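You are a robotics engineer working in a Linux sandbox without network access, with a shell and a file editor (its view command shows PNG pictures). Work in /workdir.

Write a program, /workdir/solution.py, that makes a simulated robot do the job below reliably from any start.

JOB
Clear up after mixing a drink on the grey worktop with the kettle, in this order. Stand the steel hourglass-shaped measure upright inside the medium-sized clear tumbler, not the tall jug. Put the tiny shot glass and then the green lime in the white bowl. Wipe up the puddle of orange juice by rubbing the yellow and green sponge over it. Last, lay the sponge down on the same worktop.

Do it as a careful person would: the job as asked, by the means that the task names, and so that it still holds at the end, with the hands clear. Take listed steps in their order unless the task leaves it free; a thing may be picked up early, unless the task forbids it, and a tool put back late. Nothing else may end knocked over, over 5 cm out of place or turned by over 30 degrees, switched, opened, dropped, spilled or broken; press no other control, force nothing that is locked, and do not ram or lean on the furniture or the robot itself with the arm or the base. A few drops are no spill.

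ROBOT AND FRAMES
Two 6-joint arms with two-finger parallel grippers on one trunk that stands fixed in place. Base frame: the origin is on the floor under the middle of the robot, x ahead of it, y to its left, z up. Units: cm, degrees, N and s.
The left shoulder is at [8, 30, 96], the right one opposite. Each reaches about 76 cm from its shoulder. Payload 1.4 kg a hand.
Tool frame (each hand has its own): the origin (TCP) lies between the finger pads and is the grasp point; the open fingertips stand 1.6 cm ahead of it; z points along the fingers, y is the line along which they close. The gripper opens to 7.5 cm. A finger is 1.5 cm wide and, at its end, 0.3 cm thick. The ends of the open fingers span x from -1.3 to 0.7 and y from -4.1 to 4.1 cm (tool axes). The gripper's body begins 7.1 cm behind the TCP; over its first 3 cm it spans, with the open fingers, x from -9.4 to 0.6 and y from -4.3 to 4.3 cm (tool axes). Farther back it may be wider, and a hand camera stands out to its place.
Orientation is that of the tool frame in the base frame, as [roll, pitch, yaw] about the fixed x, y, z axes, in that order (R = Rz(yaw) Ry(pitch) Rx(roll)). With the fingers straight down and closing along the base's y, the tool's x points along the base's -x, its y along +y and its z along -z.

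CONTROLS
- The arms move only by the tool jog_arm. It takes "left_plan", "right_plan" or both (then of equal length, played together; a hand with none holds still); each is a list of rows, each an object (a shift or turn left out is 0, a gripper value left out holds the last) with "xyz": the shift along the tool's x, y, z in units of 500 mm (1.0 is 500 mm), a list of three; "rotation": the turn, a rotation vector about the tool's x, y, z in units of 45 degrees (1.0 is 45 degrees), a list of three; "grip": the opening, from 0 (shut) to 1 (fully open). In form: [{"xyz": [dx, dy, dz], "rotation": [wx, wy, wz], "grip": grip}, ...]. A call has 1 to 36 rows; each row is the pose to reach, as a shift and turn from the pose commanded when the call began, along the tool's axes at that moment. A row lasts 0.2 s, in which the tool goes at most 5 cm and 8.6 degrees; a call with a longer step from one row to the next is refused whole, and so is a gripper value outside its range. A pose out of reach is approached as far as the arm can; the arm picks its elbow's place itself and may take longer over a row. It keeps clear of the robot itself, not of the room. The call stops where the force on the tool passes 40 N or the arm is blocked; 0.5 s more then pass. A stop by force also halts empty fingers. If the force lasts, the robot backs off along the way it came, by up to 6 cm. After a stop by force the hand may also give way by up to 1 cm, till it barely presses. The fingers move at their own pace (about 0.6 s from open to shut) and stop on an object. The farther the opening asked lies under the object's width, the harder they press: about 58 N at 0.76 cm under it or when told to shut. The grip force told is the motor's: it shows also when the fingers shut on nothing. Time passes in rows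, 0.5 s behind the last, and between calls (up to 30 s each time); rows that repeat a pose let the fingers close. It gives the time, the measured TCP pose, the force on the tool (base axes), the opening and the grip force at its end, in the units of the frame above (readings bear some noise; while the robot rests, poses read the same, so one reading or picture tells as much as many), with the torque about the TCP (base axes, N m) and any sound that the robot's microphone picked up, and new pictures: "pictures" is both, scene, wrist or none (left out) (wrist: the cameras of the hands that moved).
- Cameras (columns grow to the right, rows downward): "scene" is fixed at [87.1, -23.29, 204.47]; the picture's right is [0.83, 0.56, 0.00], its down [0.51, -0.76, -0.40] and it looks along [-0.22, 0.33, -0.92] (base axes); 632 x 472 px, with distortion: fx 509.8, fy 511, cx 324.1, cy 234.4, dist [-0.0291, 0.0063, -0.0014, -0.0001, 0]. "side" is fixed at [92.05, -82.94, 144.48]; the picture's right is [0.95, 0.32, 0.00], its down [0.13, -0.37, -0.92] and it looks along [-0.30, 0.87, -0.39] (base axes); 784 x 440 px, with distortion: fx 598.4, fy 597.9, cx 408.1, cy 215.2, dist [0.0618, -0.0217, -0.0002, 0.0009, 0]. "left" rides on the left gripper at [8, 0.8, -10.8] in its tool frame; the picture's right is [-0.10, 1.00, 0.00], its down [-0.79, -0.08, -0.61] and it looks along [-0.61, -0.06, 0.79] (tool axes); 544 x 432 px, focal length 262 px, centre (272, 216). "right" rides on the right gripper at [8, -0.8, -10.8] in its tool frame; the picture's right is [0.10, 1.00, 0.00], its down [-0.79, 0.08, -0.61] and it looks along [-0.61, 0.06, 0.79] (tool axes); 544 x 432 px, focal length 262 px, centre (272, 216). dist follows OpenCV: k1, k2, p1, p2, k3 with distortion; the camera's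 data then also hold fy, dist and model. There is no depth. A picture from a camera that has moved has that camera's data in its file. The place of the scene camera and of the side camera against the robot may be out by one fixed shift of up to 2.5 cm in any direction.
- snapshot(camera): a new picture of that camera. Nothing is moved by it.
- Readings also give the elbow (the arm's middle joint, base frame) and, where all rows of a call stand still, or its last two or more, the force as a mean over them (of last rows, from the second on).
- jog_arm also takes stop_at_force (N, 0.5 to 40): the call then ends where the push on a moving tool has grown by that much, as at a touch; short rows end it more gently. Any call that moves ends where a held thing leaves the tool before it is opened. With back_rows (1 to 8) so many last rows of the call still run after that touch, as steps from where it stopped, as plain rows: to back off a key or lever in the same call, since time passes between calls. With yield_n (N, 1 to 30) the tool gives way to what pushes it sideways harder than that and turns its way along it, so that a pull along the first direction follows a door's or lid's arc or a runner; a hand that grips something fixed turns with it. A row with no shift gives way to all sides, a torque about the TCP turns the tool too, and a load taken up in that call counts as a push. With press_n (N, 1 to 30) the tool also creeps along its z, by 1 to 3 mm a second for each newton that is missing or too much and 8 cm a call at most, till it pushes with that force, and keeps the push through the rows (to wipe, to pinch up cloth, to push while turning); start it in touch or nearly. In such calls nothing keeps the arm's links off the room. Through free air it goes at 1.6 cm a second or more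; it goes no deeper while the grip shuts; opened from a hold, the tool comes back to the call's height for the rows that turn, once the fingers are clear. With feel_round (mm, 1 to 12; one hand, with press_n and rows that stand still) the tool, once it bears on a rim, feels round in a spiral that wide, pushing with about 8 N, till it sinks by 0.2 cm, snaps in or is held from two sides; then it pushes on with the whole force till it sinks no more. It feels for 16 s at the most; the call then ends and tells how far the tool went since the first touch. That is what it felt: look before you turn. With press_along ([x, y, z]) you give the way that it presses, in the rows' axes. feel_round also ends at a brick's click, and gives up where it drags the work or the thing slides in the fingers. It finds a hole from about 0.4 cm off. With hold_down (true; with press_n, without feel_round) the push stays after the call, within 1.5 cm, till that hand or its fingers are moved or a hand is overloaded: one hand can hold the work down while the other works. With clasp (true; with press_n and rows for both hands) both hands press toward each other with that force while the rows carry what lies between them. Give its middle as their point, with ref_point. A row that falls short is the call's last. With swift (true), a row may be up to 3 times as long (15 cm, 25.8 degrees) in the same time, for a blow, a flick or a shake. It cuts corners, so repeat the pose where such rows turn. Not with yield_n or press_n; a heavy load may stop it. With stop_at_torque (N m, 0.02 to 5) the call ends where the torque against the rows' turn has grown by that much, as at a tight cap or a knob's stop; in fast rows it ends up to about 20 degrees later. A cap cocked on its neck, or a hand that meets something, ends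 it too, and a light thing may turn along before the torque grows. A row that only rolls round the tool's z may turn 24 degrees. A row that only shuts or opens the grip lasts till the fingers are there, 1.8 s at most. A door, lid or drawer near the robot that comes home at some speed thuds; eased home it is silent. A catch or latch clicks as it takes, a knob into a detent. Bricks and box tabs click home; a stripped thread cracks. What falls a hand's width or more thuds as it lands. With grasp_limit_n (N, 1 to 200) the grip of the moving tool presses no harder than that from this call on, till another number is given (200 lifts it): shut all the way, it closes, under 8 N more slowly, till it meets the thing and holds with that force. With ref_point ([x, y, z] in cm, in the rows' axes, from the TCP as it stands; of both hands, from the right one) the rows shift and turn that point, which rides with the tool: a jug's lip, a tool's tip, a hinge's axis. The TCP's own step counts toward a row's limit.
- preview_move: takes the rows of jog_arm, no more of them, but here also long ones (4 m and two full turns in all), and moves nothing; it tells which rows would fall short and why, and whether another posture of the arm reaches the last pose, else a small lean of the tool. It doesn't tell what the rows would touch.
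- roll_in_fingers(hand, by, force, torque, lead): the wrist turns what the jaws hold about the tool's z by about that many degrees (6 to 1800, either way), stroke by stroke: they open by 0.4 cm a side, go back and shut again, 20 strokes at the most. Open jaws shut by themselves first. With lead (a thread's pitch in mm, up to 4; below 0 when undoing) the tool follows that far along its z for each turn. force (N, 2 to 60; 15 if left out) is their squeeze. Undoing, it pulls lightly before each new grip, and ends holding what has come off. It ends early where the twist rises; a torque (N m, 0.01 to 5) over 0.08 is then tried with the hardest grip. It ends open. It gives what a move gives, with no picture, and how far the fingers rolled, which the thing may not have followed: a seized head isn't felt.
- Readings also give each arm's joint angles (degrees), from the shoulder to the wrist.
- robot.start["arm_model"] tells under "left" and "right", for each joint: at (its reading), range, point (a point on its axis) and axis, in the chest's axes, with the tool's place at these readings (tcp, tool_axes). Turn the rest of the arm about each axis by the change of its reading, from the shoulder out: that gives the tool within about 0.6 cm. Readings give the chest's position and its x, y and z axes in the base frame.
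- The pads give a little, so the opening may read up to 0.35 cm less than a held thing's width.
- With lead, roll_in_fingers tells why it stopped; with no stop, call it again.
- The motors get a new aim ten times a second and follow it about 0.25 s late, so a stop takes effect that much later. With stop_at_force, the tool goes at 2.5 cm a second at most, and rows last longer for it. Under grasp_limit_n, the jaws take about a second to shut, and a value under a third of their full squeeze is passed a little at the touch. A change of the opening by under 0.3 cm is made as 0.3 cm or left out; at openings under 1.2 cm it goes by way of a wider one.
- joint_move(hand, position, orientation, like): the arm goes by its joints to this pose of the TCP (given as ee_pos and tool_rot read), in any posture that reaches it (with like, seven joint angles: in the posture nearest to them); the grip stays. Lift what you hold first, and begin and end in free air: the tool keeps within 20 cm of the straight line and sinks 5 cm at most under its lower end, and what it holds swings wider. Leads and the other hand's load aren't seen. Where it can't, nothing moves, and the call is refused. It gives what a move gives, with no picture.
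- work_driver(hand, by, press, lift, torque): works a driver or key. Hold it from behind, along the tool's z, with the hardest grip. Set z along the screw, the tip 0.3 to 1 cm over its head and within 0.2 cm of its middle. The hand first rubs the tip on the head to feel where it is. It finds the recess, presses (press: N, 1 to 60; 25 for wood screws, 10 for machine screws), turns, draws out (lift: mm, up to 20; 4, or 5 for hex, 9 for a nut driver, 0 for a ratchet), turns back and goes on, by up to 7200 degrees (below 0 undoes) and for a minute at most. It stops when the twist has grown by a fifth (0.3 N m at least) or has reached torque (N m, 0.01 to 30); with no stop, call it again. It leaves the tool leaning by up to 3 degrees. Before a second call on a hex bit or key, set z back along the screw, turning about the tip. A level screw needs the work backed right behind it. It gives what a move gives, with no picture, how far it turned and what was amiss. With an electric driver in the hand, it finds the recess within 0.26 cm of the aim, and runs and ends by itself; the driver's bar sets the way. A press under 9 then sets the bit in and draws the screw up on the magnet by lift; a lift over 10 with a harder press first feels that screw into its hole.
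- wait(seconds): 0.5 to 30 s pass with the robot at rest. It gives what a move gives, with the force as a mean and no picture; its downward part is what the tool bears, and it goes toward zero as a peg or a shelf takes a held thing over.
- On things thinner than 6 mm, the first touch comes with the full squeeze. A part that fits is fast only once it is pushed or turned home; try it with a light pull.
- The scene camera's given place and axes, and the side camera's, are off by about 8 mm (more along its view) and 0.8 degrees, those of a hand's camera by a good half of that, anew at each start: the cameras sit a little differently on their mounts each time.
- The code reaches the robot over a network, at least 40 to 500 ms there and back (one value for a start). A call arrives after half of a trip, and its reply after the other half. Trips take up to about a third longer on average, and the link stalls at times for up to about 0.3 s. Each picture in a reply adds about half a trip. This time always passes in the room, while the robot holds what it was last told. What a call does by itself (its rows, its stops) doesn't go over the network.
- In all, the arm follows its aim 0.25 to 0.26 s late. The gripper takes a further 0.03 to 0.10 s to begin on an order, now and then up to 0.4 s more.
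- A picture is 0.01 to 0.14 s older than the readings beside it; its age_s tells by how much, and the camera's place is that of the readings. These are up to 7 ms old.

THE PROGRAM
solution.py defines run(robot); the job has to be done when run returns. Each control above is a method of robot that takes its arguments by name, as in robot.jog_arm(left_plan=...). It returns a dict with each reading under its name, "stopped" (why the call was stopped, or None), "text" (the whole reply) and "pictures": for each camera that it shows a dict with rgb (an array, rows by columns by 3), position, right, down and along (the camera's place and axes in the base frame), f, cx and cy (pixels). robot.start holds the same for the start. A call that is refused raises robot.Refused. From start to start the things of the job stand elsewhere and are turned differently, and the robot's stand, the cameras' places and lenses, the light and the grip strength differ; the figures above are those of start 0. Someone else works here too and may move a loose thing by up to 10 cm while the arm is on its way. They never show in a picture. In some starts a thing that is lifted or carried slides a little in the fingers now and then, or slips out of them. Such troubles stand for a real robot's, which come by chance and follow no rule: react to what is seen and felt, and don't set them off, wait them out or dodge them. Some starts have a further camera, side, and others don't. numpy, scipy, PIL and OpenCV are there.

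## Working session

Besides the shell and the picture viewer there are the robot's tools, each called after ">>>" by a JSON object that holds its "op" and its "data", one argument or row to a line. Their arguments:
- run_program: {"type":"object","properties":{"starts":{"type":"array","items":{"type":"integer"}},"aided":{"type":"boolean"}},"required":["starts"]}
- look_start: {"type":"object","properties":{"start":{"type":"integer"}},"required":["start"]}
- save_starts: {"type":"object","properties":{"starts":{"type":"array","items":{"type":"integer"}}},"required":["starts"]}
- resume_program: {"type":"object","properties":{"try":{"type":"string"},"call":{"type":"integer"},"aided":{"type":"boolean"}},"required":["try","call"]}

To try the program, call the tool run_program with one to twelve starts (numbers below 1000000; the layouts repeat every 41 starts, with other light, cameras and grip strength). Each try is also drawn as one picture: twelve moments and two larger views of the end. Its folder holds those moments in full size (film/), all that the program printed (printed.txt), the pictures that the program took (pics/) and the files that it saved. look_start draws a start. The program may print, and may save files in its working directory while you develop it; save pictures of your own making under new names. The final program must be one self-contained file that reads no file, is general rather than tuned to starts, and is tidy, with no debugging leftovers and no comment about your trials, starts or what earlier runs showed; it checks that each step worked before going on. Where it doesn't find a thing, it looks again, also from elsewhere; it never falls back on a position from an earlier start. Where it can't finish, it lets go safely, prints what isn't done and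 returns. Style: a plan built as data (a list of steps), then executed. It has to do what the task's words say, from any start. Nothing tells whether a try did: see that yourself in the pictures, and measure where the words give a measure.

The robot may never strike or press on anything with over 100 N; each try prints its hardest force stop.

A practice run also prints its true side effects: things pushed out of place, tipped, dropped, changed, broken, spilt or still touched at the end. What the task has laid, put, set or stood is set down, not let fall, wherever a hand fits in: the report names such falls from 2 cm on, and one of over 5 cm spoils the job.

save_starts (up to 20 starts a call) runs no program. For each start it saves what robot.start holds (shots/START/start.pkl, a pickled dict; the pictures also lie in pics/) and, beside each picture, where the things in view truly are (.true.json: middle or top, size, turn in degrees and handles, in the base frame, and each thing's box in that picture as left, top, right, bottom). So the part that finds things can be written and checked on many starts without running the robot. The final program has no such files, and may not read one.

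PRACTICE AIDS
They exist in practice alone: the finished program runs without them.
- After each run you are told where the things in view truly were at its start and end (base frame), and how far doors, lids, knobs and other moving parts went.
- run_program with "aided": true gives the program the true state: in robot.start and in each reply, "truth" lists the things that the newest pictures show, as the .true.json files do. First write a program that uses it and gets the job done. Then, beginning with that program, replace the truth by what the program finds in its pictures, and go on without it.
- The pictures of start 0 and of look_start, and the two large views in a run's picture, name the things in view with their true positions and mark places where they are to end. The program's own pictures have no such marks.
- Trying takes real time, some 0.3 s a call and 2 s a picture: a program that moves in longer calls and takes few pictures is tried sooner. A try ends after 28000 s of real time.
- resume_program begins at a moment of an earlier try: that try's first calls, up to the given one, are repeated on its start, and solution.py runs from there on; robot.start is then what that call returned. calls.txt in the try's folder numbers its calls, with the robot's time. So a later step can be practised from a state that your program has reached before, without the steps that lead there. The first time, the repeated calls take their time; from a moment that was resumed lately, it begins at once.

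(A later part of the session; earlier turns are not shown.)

```bash
cd /workdir; ls runs | tail -20; grep -v "^ *[0-9]* t" runs/023_start49/log.txt | cut -c1-170 | head -80
```

```text
019_start91
020_start128
020_start132
020_start42
020_start43
020_start44
020_start45
020_start49
020_start51
020_start53
020_start88
020_start89
020_start98
021_start17
021_start32
021_start53
022_start128
023_start128
023_start49
023_start53
  #1 scene wor79  wor>[41.6 42.2 91.0]
  #2 scene FIND ['puddle', 'lime', 'sponge', 'bowl', 'kettle', 'mug', 'tumbler', 'shot glass', 'measure'] -> pud[49.8 -10.7 91.0] lim[41.1 -4.2 91.0] spo[49.4 -20.3 91.0]
== tour left
  #3 left pud41 wor72 lim71 spo46 bow81 mea-2 tum43 sho44  J[4.1 0.2 -0.7 -0.4 -0.1 0.1] wor>[42.0 41.4 91.0] pud>[50.9 -10.6 91.0] lim>[42.2 -4.1 91.0] spo>[50.4 -20.2 9
  #4 left pud73 wor78 lim70 spo66 bow68 tum49 sho58  J[4.3 0.0 -0.9 -0.4 -0.1 0.1]
== tour right
  #5 right pud74 wor69 lim74 spo65 bow57 tum67 sho58  J[1.4 0.2 2.2 -0.0 -0.1 -0.1]
  #6 right pud70 wor76 lim70 spo67 bow76 tum57 sho62  J[1.5 0.1 2.1 -0.1 -0.0 -0.1]
== survey
  #7 scene pud73 wor84 lim76 spo74 bow82 mea47 tum87 sho79  mea>[85.7 37.3 91.0]
== tour left
  #8 left wor72 lim72 spo64 bow84 mea-32 tum47 sho46  J[4.2 -0.0 -1.0 -0.3 -0.1 0.1]
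  #9 left pud73 wor79 lim70 spo66 bow75 tum53 sho56  J[4.2 -0.1 -1.1 -0.3 -0.1 0.0]
== tour right
  #10 right pud73 wor69 lim74 spo65 bow72 tum66 sho58  J[1.4 0.1 2.1 -0.1 -0.0 -0.1]
  #11 right pud69 wor74 lim70 spo68 bow78 tum62 sho61  J[1.5 0.1 2.2 -0.1 0.0 -0.1]
!! TROUBLE the measure is not to be seen
== recover 
 29 grip  {} gaps 7.5 7.5 0.0 0.0 
== survey
  #12 scene pud73 wor83 lim76 spo74 bow82 tum87 sho79 
  #13 scene FIND ['measure'] -> mea[42.4 13.3 91.0]  mea>[42.4 13.3 91.0]
== tour left
  #14 left pud75 wor65 lim71 bow81 mea59 tum46 sho51  J[4.0 -0.1 -1.2 -0.2 -0.1 -0.0]
  #15 left pud73 wor77 lim71 spo66 bow82 mea70 tum50 sho59  J[4.0 -0.2 -1.3 -0.3 -0.1 -0.1]
== take measure 
  #16 scene pud73 lim76 spo74 bow81 wor84 mea78 tum87 sho79 
  #17 right mea44 sho57  J[1.5 0.4 2.5 -0.1 0.0 -0.2]
  #18 right mea56 sho58  J[1.6 0.4 2.6 -0.1 0.0 -0.2]
 42 grip 35 {'grip': 0.0} gaps 7.5 4.08 0.0 33.5 
  #19 right mea67 sho50  J[1.6 0.4 2.6 -0.1 0.0 -0.1] held [8.1 -0.0 2.9][-53.6 0.1 -20.4]
== set_down  
  #20 scene lim76 spo74 bow82 wor83 tum84 sho78 
  #21 right mea60  J[1.6 0.4 2.6 -0.1 0.0 -0.1] held [8.2 -0.0 2.8][-53.8 0.1 -19.8]
  #22 right mea60  J[1.6 0.4 2.6 -0.1 0.0 -0.1] held [8.2 -0.0 2.7][-53.8 0.1 -19.8]
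 54 grip  {'grip': 0.6666666666666666} gaps 7.5 4.98 0.1 0.0 
== survey
  #23 scene pud73 wor84 lim76 spo74 bow82 mea88 tum88 sho79  wor>[41.7 41.0 91.0] bow>[64.3 -19.9 91.0] mea>[71.0 0.4 92.5]
== take shot glass 
  #24 scene pud73 spo74 bow82 wor84 mea88 tum88 
  #25 right mea17 tum48 sho59  J[1.7 0.3 2.5 -0.4 -0.1 -0.1]
  #26 right mea39 tum48 sho52  J[1.6 0.2 2.3 -0.4 -0.3 -0.1] P[0.1 -0.1 -0.0 -0.5 -0.2 0.6] tum>[70.0 0.1 91.0]
 64 grip 35 {'grip': 0.0} gaps 7.5 4.53 0.0 32.8 
  #27 right sho55 mea34 tum55  J[1.5 0.2 2.2 -0.4 -0.3 -0.2] held [3.2 0.0 2.2][-46.9 0.1 -33.0]
== set_down  
  #28 scene pud73 lim76 spo74 bow86 wor84 mea76 tum88 
  #29 right sho48 bow72 wor69 mea35 tum61  J[1.7 0.2 2.3 -0.5 -0.2 -0.2] held [3.1 0.0 2.2][-46.6 0.1 -33.4] spo>[49.9 -20.3 91.0]
  #30 right sho47 bow77 wor67 mea40 tum65  J[1.8 0.3 2.3 -0.5 -0.1 -0.1] held [3.1 -0.0 2.2][-45.9 0.1 -34.3]
 76 grip  {'grip': 0.72} gaps 7.5 5.42 0.1 0.0 
== survey
  #31 scene pud63 wor84 lim76 spo74 bow82 mea84 tum88 sho83  pud>[50.4 -10.8 91.0] sho>[65.5 -18.7 91.9]
== take lime 
  #32 scene pud63 spo74 bow82 wor85 mea85 tum88 sho83 
  #33 right lim66  J[1.8 0.3 2.3 -0.6 -0.1 -0.1]
  #34 right lim62  J[1.8 0.4 2.3 -0.6 -0.1 -0.1]
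 86 grip 25 {'grip': 0.0} gaps 7.5 4.22 0.0 21.7 
  #35 right lim64  J[1.8 0.4 2.3 -0.6 -0.1 -0.1] held [1.2 0.4 2.2][-27.3 -10.4 -49.3]
== set_down  
  #36 scene pud73 spo74 bow85 wor84 mea83 tum89 sho77 
  #37 right lim56 bow75 mea12 tum66 sho51  J[1.9 0.4 2.3 -0.6 -0.0 -0.0] held [1.1 0.4 2.2][-26.6 -10.4 -49.7]
  #38 right lim56 bow75 wor66 mea6 tum68 sho64  J[1.9 0.4 2.3 -0.7 -0.0 -0.0] held [1.0 0.4 2.3][-25.8 -10.4 -50.1]
 98 grip  {'grip': 0.74} gaps 7.5 5.5 0.0 0.1 
== survey
  #39 scene pud73 wor84 lim69 spo74 bow72 mea86 tum88 sho75  lim>[62.3 -22.2 93.9]
== take sponge 
  #40 scene pud74 lim69 bow81 wor85 mea87 tum88 sho74 
  #41 right pud68 lim-1 spo62 bow75 mea-13 tum69 sho26  J[2.0 0.4 2.3 -0.7 -0.1 -0.0]
  #42 right pud68 lim0 spo57 bow74 mea-46 tum62 sho47  J[2.0 0.4 2.3 -0.6 -0.1 -0.0]
108 grip 12 {'grip': 0.0} gaps 7.5 4.19 0.0 7.7 
  #43 right pud68 mea22 tum52  J[2.0 0.4 2.3 -0.6 -0.2 -0.0] held [1.5 0.0 1.9][-32.8 -0.1 -47.0]
  #44 scene lim69 bow69 wor83 mea87 tum88 sho74 
  #45 right pud62 lim0 bow82 mea46 tum30 sho40  J[2.1 0.4 2.3 -0.5 -0.2 -0.0] held [1.5 0.0 1.9][-32.8 -0.1 -47.0]
  #46 right pud62 lim0 bow80 mea43 tum31 sho47  J[2.1 0.4 2.4 -0.5 -0.2 -0.0] held [1.5 0.0 1.9][-32.8 -0.1 -47.0] wor>[41.3 40.7 91.0]
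== make_way  
  #47 scene JUICE seen 1.00 wet 0 
== survey
  #48 scene wor85 lim69 bow69 mea87 tum88 sho74 
== set_down  
  #49 scene lim69 bow82 wor83 mea87 tum88 sho74 
  #50 right lim0 bow73 mea1 tum43  J[2.1 0.3 2.3 -0.5 -0.2 0.0] held [1.5 0.0 1.9][-32.8 -0.1 -47.0]
```

```bash
cd /workdir; wc -l src/*; cat src/a_base.py src/b_pictures.py
```

```text
  179 src/a_base.py
  290 src/b_pictures.py
  147 src/c_overhead.py
  293 src/d_world.py
  155 src/e_eyes.py
  273 src/f_planner.py
  122 src/g_arm.py
  426 src/h_job.py
 1885 total
"""Clear up after mixing a drink.

The overhead camera finds the things. One filter fuses their outlines in the overhead and hand
pictures, and so learns the places of the things, the errors of the camera mounts and the errors of
the joint readings together. Every grasp and every set-down is chosen among many hand attitudes by
reach and clearance, aimed with a close look, and checked afterwards. Units: cm, degrees, N.
"""
import copy
from dataclasses import dataclass, field, replace
from functools import lru_cache

import cv2
import numpy as np
from scipy.spatial.transform import Rotation

# ------------------------------------------------------------------------------------------ shapes

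TOP = 91.0                                   # height of the worktop
WORKTOP = (59.6, 74.9)                       # its depth, and its width from the wall to the sink
PROFILES = {                                 # round things: (height, radius) from foot to rim
    "measure": [(0, 1.9), (3.7, 0.82), (8.8, 2.15)],
    "tumbler": [(0, 3.55), (8.8, 3.95)],
    "shot glass": [(0, 1.8), (6.0, 2.38)],
    "bowl": [(0, 3.4), (0.7, 3.5), (2, 5.3), (3, 6.15), (4, 6.8), (5, 7.15), (6.8, 7.45)],
    "mug": [(0, 3.9), (9.5, 3.95)],
    "kettle": [(0, 8.95), (2.3, 8.95), (2.4, 7.9), (21.3, 5.9)],
}
HOLLOWS = {                                  # inner walls, from the floor to the rim
    "tumbler": [(1.5, 3.35), (8.8, 3.7)],
    "bowl": [(0.9, 3.2), (2, 4.7), (3, 5.6), (4, 6.35), (5, 6.8), (6.8, 7.1)],
}
SWITCH = -60.0                               # where the kettle's switch is, from its handle
BOXES = {                                    # other parts: (yaw, middle, half sizes)
    "kettle": [(0, (9.6, 0, 12.5), (3.6, 1.3, 7.5)), (180, (6.8, 0, 19.5), (1.8, 1.8, 1.8)),
               (SWITCH, (10.2, 0, 3.6), (2.2, 1.4, 1.2))],
    "mug": [(0, (5.6, 0, 5.2), (2.1, 0.8, 3.3))],
    "sponge": [(0, (0, 0, 1.6), (4.5, 3.0, 1.6))],
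}
LIME = np.array([2.85, 2.37, 2.37])          # half axes
SPONGE = np.array([4.6, 3.1, 1.6])           # half sizes
SPONGE_PAD = 0.65                            # thickness of its green side
GAP = 7.5                                    # the gripper's full opening
FINGER_EDGE = np.array([                     # a finger's outline in the hand camera; y from its pad
    [0.95, 1.84, -4.79], [0.69, 0.70, -1.30], [0.59, 0.27, 1.55], [0.51, 0, 1.50],
    [-0.55, 0.03, 1.51], [-1.62, 0.01, 0.27], [-2.96, 0.09, -1.24]])
HANDS = ("left", "right")
UP = np.array([0.0, 0.0, 1.0])


class Trouble(Exception):
    """Something is not as the step expected; the step may be tried anew."""


def unit(v):
    v = np.asarray(v, float)
    return v / (np.linalg.norm(v, axis=-1, keepdims=True) + 1e-12)


def turn(vector):
    """Rotation matrices of rotation vectors."""
    return Rotation.from_rotvec(np.reshape(vector, (-1, 3)), degrees=True).as_matrix().reshape(np.shape(vector) + (3,))


def turn_of(matrix):
    """Rotation vector of a rotation matrix."""
    return Rotation.from_matrix(matrix).as_rotvec(degrees=True)


def apply(matrices, vectors):
    return np.einsum("...ij,...j->...i", matrices, vectors)


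def attitude(heading, lean, roll=0.0):
    """Tool axes with the fingers leaning from straight down toward a heading."""
    angles = np.stack(np.broadcast_arrays(heading, 180.0 - np.asarray(lean), roll), -1)
    return Rotation.from_euler("ZYZ", angles, degrees=True).as_matrix()


def compass(angle):
    a = np.radians(angle)
    return np.stack([np.cos(a), np.sin(a), np.zeros_like(a)], -1)


def bearing(v):
    return np.degrees(np.arctan2(v[..., 1], v[..., 0]))


def round_angles(count):
    return np.linspace(0, 360, count, endpoint=False)


def grid(*axes):
    return np.stack(np.meshgrid(*axes, indexing="ij"), -1).reshape(-1, len(axes))


def tool_pose(reply, hand):
    axes = Rotation.from_euler("xyz", reply[hand + "_tool_rot"], degrees=True).as_matrix()
    return np.array(reply[hand + "_ee_pos"], float), axes


# -------------------------------------------------------------------------------------- kinematics

class Kinematics:
    """One arm: a turret, three parallel hinges, a sideways wrist hinge and a roll."""

    def __init__(self, start, hand):
        model, used = start["arm_model"][hand], [0, 1, 3, 4, 5, 6]
        chest = np.array(start["chest position"])
        self.points = points = np.array(model["point"])[used] + chest
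        self.axes = axes = unit(np.array(model["axis"])[used])
        self.at = np.array(model["at"])[used]
        self.range = np.array(model["range"])[used]
        self.tcp = np.array(model["tcp"]) + chest
        self.tool = Rotation.from_matrix(np.array(model["tool_axes"]).T).as_matrix()
        self.side = -np.sign(axes[0, 2])
        self.foot = points[0] * [1, 1, 0] + points[1, 2] * UP
        self.offset = np.linalg.norm(points[1] - self.foot)
        wrist = points[5] + axes[5] * ((points[4] - points[5]) @ axes[5])
        links = np.diff([points[1], points[2], points[3], wrist], axis=0)
        self.upper, self.fore, self.palm = np.linalg.norm(links, axis=1)
        self.wrist = self.tool.T @ (wrist - self.tcp)
        self.bend = self.at[2] - np.degrees(np.arccos(unit(links[0]) @ unit(links[1])))

    def forward(self, joints):
        """The tool's place and axes. Takes arrays of postures too."""
        place, axes = self.tcp, self.tool
        for k in reversed(range(6)):
            rotation = turn(self.axes[k] * (joints[..., k, None] - self.at[k]))
            place, axes = self.points[k] + apply(rotation, place - self.points[k]), rotation @ axes
        return place, axes

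    def inverse(self, place, axes):
        """Joint angles, and the reach (cm) that is left over. Takes arrays of poses too."""
        wrist = place + axes @ self.wrist - self.foot
        swing = bearing(wrist)
        out, across, fingers = compass(swing), compass(swing + 90), axes[..., :, 2]
        pitch = np.arctan2((fingers * out).sum(-1), fingers[..., 2]) % (2 * np.pi)
        r = (wrist * out).sum(-1) - self.offset - self.palm * np.sin(pitch)
        h = wrist[..., 2] - self.palm * np.cos(pitch)
        span = np.hypot(r, h)
        cosine = (span ** 2 - self.upper ** 2 - self.fore ** 2) / (2 * self.upper * self.fore)
        elbow = np.arccos(np.clip(cosine, -1, 1))
        shoulder = np.arctan2(r, h) - np.arctan2(self.fore * np.sin(elbow),
                                                 self.upper + self.fore * np.cos(elbow))
        elbow = elbow + np.radians(self.bend)
        sideways = np.pi / 2 + self.side * np.arcsin(np.clip((fingers * across).sum(-1), -1, 1))
        level = out * np.cos(pitch)[..., None] - UP * np.sin(pitch)[..., None]
        roll = -self.side * np.arctan2((np.cross(level, axes[..., :, 0]) * fingers).sum(-1),
                                       (level * axes[..., :, 0]).sum(-1))
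        joints = np.stack([np.radians(-self.side * swing), shoulder, elbow,
                           pitch - shoulder - elbow, sideways, roll], -1)
        return np.degrees(joints), self.upper + self.fore - span

    def spare(self, place, axes, errors, shift):
        """Room left to the limits of reach and of the joints (4 degrees count as 1 cm), truly and as read."""
        rooms = []
        for target, offsets in ((place, 0), (place - shift, errors)):
            joints, reach = self.inverse(target, axes)
            rooms += [reach, np.minimum(joints - offsets - self.range[:, 0], self.range[:, 1] + offsets - joints).min(-1) / 4]
        return np.min(rooms, axis=0)

    @lru_cache(16)
    def nudges(self, joints):
        """Turns of the joints that shift the tool by 1 cm along each base axis and keep its attitude."""
        place, axes = self.forward(joints + 0.01 * np.eye(7, 6, -1))
        rates = np.hstack([np.degrees(place[1:] - place[0]) / 100, turn_of(axes[1:] @ axes[0].T)]) / 0.01
        return np.degrees(rates @ np.linalg.inv(rates.T @ rates + 0.012 ** 2 * np.eye(6)))[:, :3] / 100

    def skeleton(self, joints):
        """Shoulder, elbow, end of the forearm and wrist."""
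        out = compass(-self.side * joints[..., 0])
        pitches = np.radians(np.cumsum(joints[..., 1:4], -1) - [0, self.bend, 0])
        points = [self.foot + self.offset * out]
        for k, length in enumerate((self.upper, self.fore, self.palm)):
            pitch = pitches[..., k, None]
            points.append(points[-1] + length * (out * np.sin(pitch) + UP * np.cos(pitch)))
        return np.stack(points, -2)


# ---------------------------------------------------------------------------------------- pictures

class Lens:
    """A camera's place, axes and optics."""

    def __init__(self, picture):
        self.place = np.array(picture["position"], float)
        axes = np.array([picture["right"], picture["down"], picture["along"]], float).T
        self.axes = Rotation.from_matrix(axes).as_matrix()
        self.focal = np.array([picture["f"], picture.get("fy", picture["f"])])
        self.centre = np.array([picture["cx"], picture["cy"]]) - 0.5
        self.dist = np.array(picture.get("dist", np.zeros(5)), float)

    def at(self, place, axes):
        lens = copy.copy(self)
        lens.place, lens.axes = place, axes
        return lens

    def depth(self, points):
        return (points - self.place) @ self.axes[:, 2]

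    def project(self, points):
        local = (points - self.place) @ self.axes
        flat = np.clip(local[..., :2] / np.maximum(local[..., 2:], 0.1), -3, 3)
        if self.dist.any():
            k1, k2, p1, p2, k3 = self.dist
            x, y = flat[..., 0], flat[..., 1]
            r2 = x * x + y * y
            gain = 1 + r2 * (k1 + r2 * (k2 + r2 * k3))
            flat = np.stack([x * gain + 2 * p1 * x * y + p2 * (r2 + 2 * x * x),
                             y * gain + p1 * (r2 + 2 * y * y) + 2 * p2 * x * y], -1)
        return flat * self.focal + self.centre


def sample(image, pixels):
    """Interpolated image values at an array of pixels."""
    flat = np.asarray(pixels, np.float32).reshape(-1, 2)
    rows = np.pad(flat, ((0, -len(flat) % 512), (0, 0))).reshape(-1, 512, 2)
    values = cv2.remap(image, rows, None, cv2.INTER_LINEAR, borderMode=cv2.BORDER_REPLICATE)
    return values.reshape((-1,) + image.shape[2:])[:len(flat)].reshape(pixels.shape[:-1] + image.shape[2:])


def blur(image, sigma):
    return cv2.GaussianBlur(image, (0, 0), sigma)


def disc(radius):
    return cv2.getStructuringElement(cv2.MORPH_ELLIPSE, (2 * radius + 1, 2 * radius + 1))


class View:
    """One picture with the readings beside it, and its brightness and colour maps."""

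    def __init__(self, reply, camera):
        picture = reply["pictures"][camera]
        self.camera, self.reply, self.lens = camera, reply, Lens(picture)
        self.log = np.log(np.asarray(picture["rgb"], np.float32) + 6)
        self.size = np.array(self.log.shape[1::-1])
        self.maps, self.slopes = {}, {}

    def balance(self, pixels):
        """Express brightness and colours against the grey found at these pixels."""
        pixels = pixels[self.shows(pixels)]
        red, green, blue = np.moveaxis(self.log, -1, 0)
        raw = np.stack([self.log.mean(-1), red - green, blue - green], -1)
        grey = np.median(sample(raw, pixels) if len(pixels) > 30 else raw[::8, ::8].reshape(-1, 3), 0)
        light, red, blue = np.moveaxis(raw - grey, -1, 0)
        lit = np.clip(light + 2.0, 0, 0.6) / 0.6
        self.maps = {
            "light": np.ascontiguousarray(light),
            "lime": lit * np.clip(-blue / 1.1 - 3 * np.maximum(red, 0) - 2 * np.maximum(0.5 * blue - red, 0), 0, 1),
            "green": lit * np.clip((0.16 * blue - red) / 0.5, 0, 1),
            "orange": lit * np.clip((red + 0.3 * blue) / 0.14, 0, 1) * np.clip(-blue / 0.1, 0, 1),
            "cream": lit * np.clip(-blue / 0.14, 0, 1) * np.clip((blue + 0.55) / 0.2, 0, 1),
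        }
        self.slopes = {}

    def shows(self, pixels, margin=3):
        return ((pixels > margin) & (pixels < self.size - 1 - margin)).all(-1)

    def slope(self, name):
        """Gradient of a map; for 'glass', the structure tensor of the brightness."""
        if name not in self.slopes:
            image = blur(self.maps["light"], 0.6) if name == "glass" else blur(self.maps[name], 0.9)
            gx, gy = cv2.Sobel(image, -1, 1, 0) / 8, cv2.Sobel(image, -1, 0, 1) / 8
            self.slopes[name] = (blur(np.dstack([gx * gx - gy * gy, 2 * gx * gy, gx * gx + gy * gy]), 1.0)
                                 if name == "glass" else np.dstack([gx, gy]))
        return self.slopes[name]

    def edge(self, kind, pixels, normals):
        """Strength (1 is a fair edge) of an edge of this kind, across these outward normals."""
        nx, ny = normals[..., 0], normals[..., 1]
        if kind == "outer":                  # the outermost among the edges in glass or bright steel
            here, *beyond = (np.tanh(self.edge("glass", pixels + step * normals, normals) / 2) for step in (0, 4, 7))
            return 3 * (here - 0.65 * np.maximum(np.max(beyond, 0), 0))
        if kind == "glass":
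            tensor = sample(self.slope("glass"), pixels)
            across = tensor[..., 0] * (nx * nx - ny * ny) + tensor[..., 1] * 2 * nx * ny
            return (np.sqrt(np.maximum(tensor[..., 2] + across, 0) / 2)
                    - np.sqrt(np.maximum(tensor[..., 2] - across, 0) / 2)) / 0.012
        name, scale = {"bright": ("light", -0.03), "dark": ("light", 0.04)}.get(kind, (kind, -0.08))
        slope = sample(self.slope(name), pixels)
        return (slope[..., 0] * nx + slope[..., 1] * ny) / scale


# ------------------------------------------------------------------------------------------ things

@dataclass
class Thing:
    """A thing with its foot's middle at `foot`, and its own axes."""
    name: str
    foot: np.ndarray
    axes: np.ndarray
    border: np.ndarray = None                # a puddle's shape

    def world(self, points):
        return self.foot + np.asarray(points, float) @ self.axes.T

    def own(self, points):
        return (points - self.foot) @ self.axes

    @property
    def lying(self):
        return self.axes[2, 2] < 0.5

    @property
    def height(self):
        if self.name in PROFILES:
            return PROFILES[self.name][-1][0]
        return {"lime": 2 * LIME[2], "sponge": 2 * SPONGE[2]}.get(self.name, 0.0)

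    @property
    def middle(self):
        return self.world(UP * self.height / 2)

    @property
    def pivot(self):
        """The point about which it may be turned as it is set down."""
        return UP * LIME[2] * (self.name == "lime")

    def hulls(self):
        """Convex point sets that make up the thing's body."""
        spokes = compass(round_angles(16))
        if self.name == "lime":
            return [self.world(np.vstack([(spokes * np.cos(a) + UP * np.sin(a)) * LIME + UP * LIME[2]
                                          for a in np.radians([-75, -35, 0, 35, 75])]))]
        rings = [self.world(spokes * r + UP * z) for z, r in PROFILES.get(self.name, [])]
        corners = grid(np.linspace(-1, 1, 4), [-1, 0, 1], [-1, 1])
        return ([np.vstack(pair) for pair in zip(rings, rings[1:])] +
                [self.world((middle + corners * half) @ turn(UP * yaw).T)
                 for yaw, middle, half in BOXES.get(self.name, [])])

    def distance(self, points):
        """How far points are from the thing (negative inside it)."""
        own = self.own(points)
        if self.name == "worktop":
            x, y, z = np.moveaxis(own, -1, 0)
            return np.minimum(np.maximum(-x, z), np.minimum(np.maximum(-x - 4, -y), WORKTOP[0] - x))
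        if self.name == "lime":
            return (np.linalg.norm((own - UP * LIME[2]) / LIME, axis=-1) - 1) * LIME[2]
        result = np.full(own.shape[:-1], np.inf)
        if self.name in PROFILES:
            table = section(self.name)
            rows = np.clip((own[..., 2] + 10) * 20 + 0.5, 0, len(table) - 1).astype(int)
            result = table[rows, np.minimum(np.hypot(own[..., 0], own[..., 1]) * 20 + 0.5, 399).astype(int)]
        for yaw, middle, half in BOXES.get(self.name, []):
            excess = abs(own @ turn(UP * yaw) - middle) - half
            result = np.minimum(result, np.linalg.norm(np.maximum(excess, 0), axis=-1) + np.minimum(excess.max(-1), 0))
        return result

    def outline(self, eye):
        """Edges seen from `eye`, as (kind, points, tangents, outward directions)."""
        eye = self.own(eye)
        if self.name == "worktop":
            along = np.linspace(0, 1, 24)[:, None]
            depth, width = WORKTOP
            edges = [("bright", [depth, -22, 0] - along * [0, width - 22, 0], [0, 1, 0], [1, 0, 0])]
            if eye[2] > 60:
                edges.append(("bright", along * [0.6 * depth, 0, 0], [1, 0, 0], [0, 1, 0]))
        elif self.name == "puddle":
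            tangents = unit(np.roll(self.border, -1, 0) - np.roll(self.border, 1, 0))
            edges = [("orange", self.border, tangents, np.cross(tangents, UP))]
        elif self.name == "sponge":
            edges = [("green", *sponge_border(eye))]
        elif self.name == "lime":
            edges = [("lime", *lime_border(eye))]
        else:
            edges = round_edges(self.name, eye)
        return [(kind, self.world(points), np.broadcast_to(tangents, points.shape) @ self.axes.T,
                 np.broadcast_to(out, points.shape) @ self.axes.T)
                for kind, points, tangents, out in edges if len(points)]


def toppled(name, point, yaw):
    """A round thing on its side, its middle over a point of what it lies on and its rim toward `yaw`."""
    (_, foot), (height, rim) = PROFILES[name][0], PROFILES[name][-1]
    axes = attitude(yaw, 90 + np.degrees(np.arctan2(rim - foot, height)))
    return Thing(name, point + UP * (foot + rim) / 2 - axes[:, 2] * height / 2, axes)


@lru_cache(None)
def section(name):
    """Distances to a round thing, by height (from 10 cm below it) and radius, in steps of 0.5 mm."""
    inner = HOLLOWS.get(name, PROFILES[name][-1:])
    polygon = np.array([(0, 0)] + PROFILES[name] + inner[::-1] + [(inner[0][0], 0)])
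    body = cv2.fillPoly(np.zeros((900, 400), np.uint8), [np.int32(np.round((polygon[:, ::-1] + [0, 10]) * 20))], 1)
    outside, inside = (cv2.distanceTransform(mask, cv2.DIST_L2, cv2.DIST_MASK_PRECISE) for mask in (1 - body, body))
    return (outside - inside) / 20


def sponge_border(eye):
    """The border of the green pad: its lower edge on the sides that face the eye."""
    points, out = [], []
    for normal, count in (([1, 0, 0], 7), ([-1, 0, 0], 7), ([0, 1, 0], 10), ([0, -1, 0], 10)):
        along, middle = np.cross(UP, normal) * (SPONGE - 0.8), normal * SPONGE
        height = 2 * SPONGE[2] - (SPONGE_PAD if (eye - middle) @ normal > 0 else 0.1)
        points.append(middle + UP * height + np.linspace(-1, 1, count)[:, None] * along)
        out.append(np.tile(normal, (count, 1)))
    return np.vstack(points), np.cross(UP, np.vstack(out)), np.vstack(out)


def lime_border(eye):
    sight = (eye - UP * LIME[2]) / LIME
    near = 1 / np.linalg.norm(sight)
    u = unit(np.cross(sight, [1, 0.3, 0]) + np.cross(sight, UP) * 3)
    out = compass(round_angles(48)) @ np.array([u, np.cross(unit(sight), u), 0 * u])
    points = unit(sight) * near + out * np.sqrt(max(1 - near ** 2, 0))
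    return points * LIME + UP * LIME[2], np.cross(unit(sight), out) * LIME, out * LIME


def round_edges(name, eye):
    profile = np.array(PROFILES[name])
    height, radius = profile[-1]
    slope = (eye[2] - height) / np.hypot(*eye[:2])
    spokes = compass(round_angles(48 if radius > 3 else 32))
    if eye[2] < height:                      # from below, only the near side of the rim shows
        spokes = compass(bearing(eye) + np.linspace(-70, 70, 20))
    side_kind = "glass" if name == "tumbler" else "outer"
    dark = slope > {"measure": 0.25, "shot glass": 1.5}.get(name, np.inf)
    kind = "bright" if name == "bowl" else "dark" if dark else side_kind
    radius -= 0.1 * (name == "tumbler")
    edges = [(kind, spokes * radius + UP * height, np.cross(UP, spokes), spokes + 20 * UP * (eye[2] < height))]
    if slope < 1.5 and name != "bowl":
        z = np.linspace(0.6, height - 0.4, 12)
        r = np.interp(z, *profile.T)
        flare = (np.interp(z + 0.05, *profile.T) - r) / 0.05
        cosine = (r + flare * (eye[2] - z)) / np.hypot(*eye[:2])
        z, r, flare, cosine = (v[abs(cosine) < 0.95, None] for v in (z, r, flare, cosine))
        for side in (-1, 1):
            out = compass(bearing(eye) + side * np.degrees(np.arccos(cosine[:, 0])))
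            edges.append((side_kind, out * r + UP * z, out * flare + UP, out))
        out = compass(bearing(eye) + (np.linspace(-55, 55, 16) if eye[2] > 0 else np.linspace(100, 260, 20)))
        edges.append((side_kind, out * profile[0, 1], np.cross(UP, out), out - UP))
    return edges


def finger_outline(gap):
    """The fingers' edges in the tool frame, in the form of Thing.outline."""
    edges = []
    for side in (-1, 1):
        corners = (FINGER_EDGE + [0, gap / 2, 0]) * [1, side, 1]
        points = np.vstack([a + (b - a) * (np.arange(n)[:, None] + 0.5) / n
                            for a, b, n in zip(corners, corners[1:], (6, 6, 2, 5, 4, 5))])
        tangents = np.repeat(unit(np.diff(corners, axis=0)), (6, 6, 2, 5, 4, 5), axis=0)
        edges.append(("dark", points, tangents, points - [-0.3, side * (gap / 2 + 0.15), -3.0]))
    return edges


@lru_cache(None)
def hand_balls(gap):
    """Balls that fill the hand with its camera, as rows of x, y, z (tool frame) and radius."""
    finger = [(1.35, 0.18, (0.4, -0.4)), (0.0, 0.27, (0.35, -0.6, -1.5)), (-1.3, 0.38, (0.3, -1.2, -2.6)),
              (-3.0, 0.65, (0.2, -2.0, -4.3)), (-4.8, 0.95, (0.0, -3.0, -6.2)), (-6.5, 1.3, (-0.3, -4.0, -7.6))]
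    balls = [(x, side * (gap / 2 + r), z, r) for z, r, xs in finger for x in xs for side in (-1, 1)]
    edge = np.vstack([np.linspace(FINGER_EDGE[1], FINGER_EDGE[0], 6, endpoint=False), [[1, 2, -5.3], [1, 2.3, -6]]])
    balls += [(x - 0.3, side * (gap / 2 + y - 0.3), z, 0.35) for x, y, z in edge for side in (-1, 1)]
    balls += [(x, y, -8.7, 3.0) for x in (-1.8, -7.0) for y in (-2.5, 2.5)]
    balls += [(-4.4, 0, -13, 4.0), (-9, 0, -17, 4.0), (1.5, 0, -12, 1.4), (5, 0, -12, 1.4), (9, 0, -12, 2.3)]
    return np.array(balls)


def hand_hulls(gap):
    """Convex point sets that make up the hand, in the tool frame."""
    hulls = [grid([-9.4, 0.9], [-5, 5], [-10, -6])]
    for side in (-1, 1):
        for part in (FINGER_EDGE[1:], np.vstack([FINGER_EDGE[[0, 1, 6]], [[1, 2.6, -7], [-8.7, 0, -6]]])):
            hulls.append((part + [0, gap / 2, 0]) * [1, side, 1])
    return hulls
```

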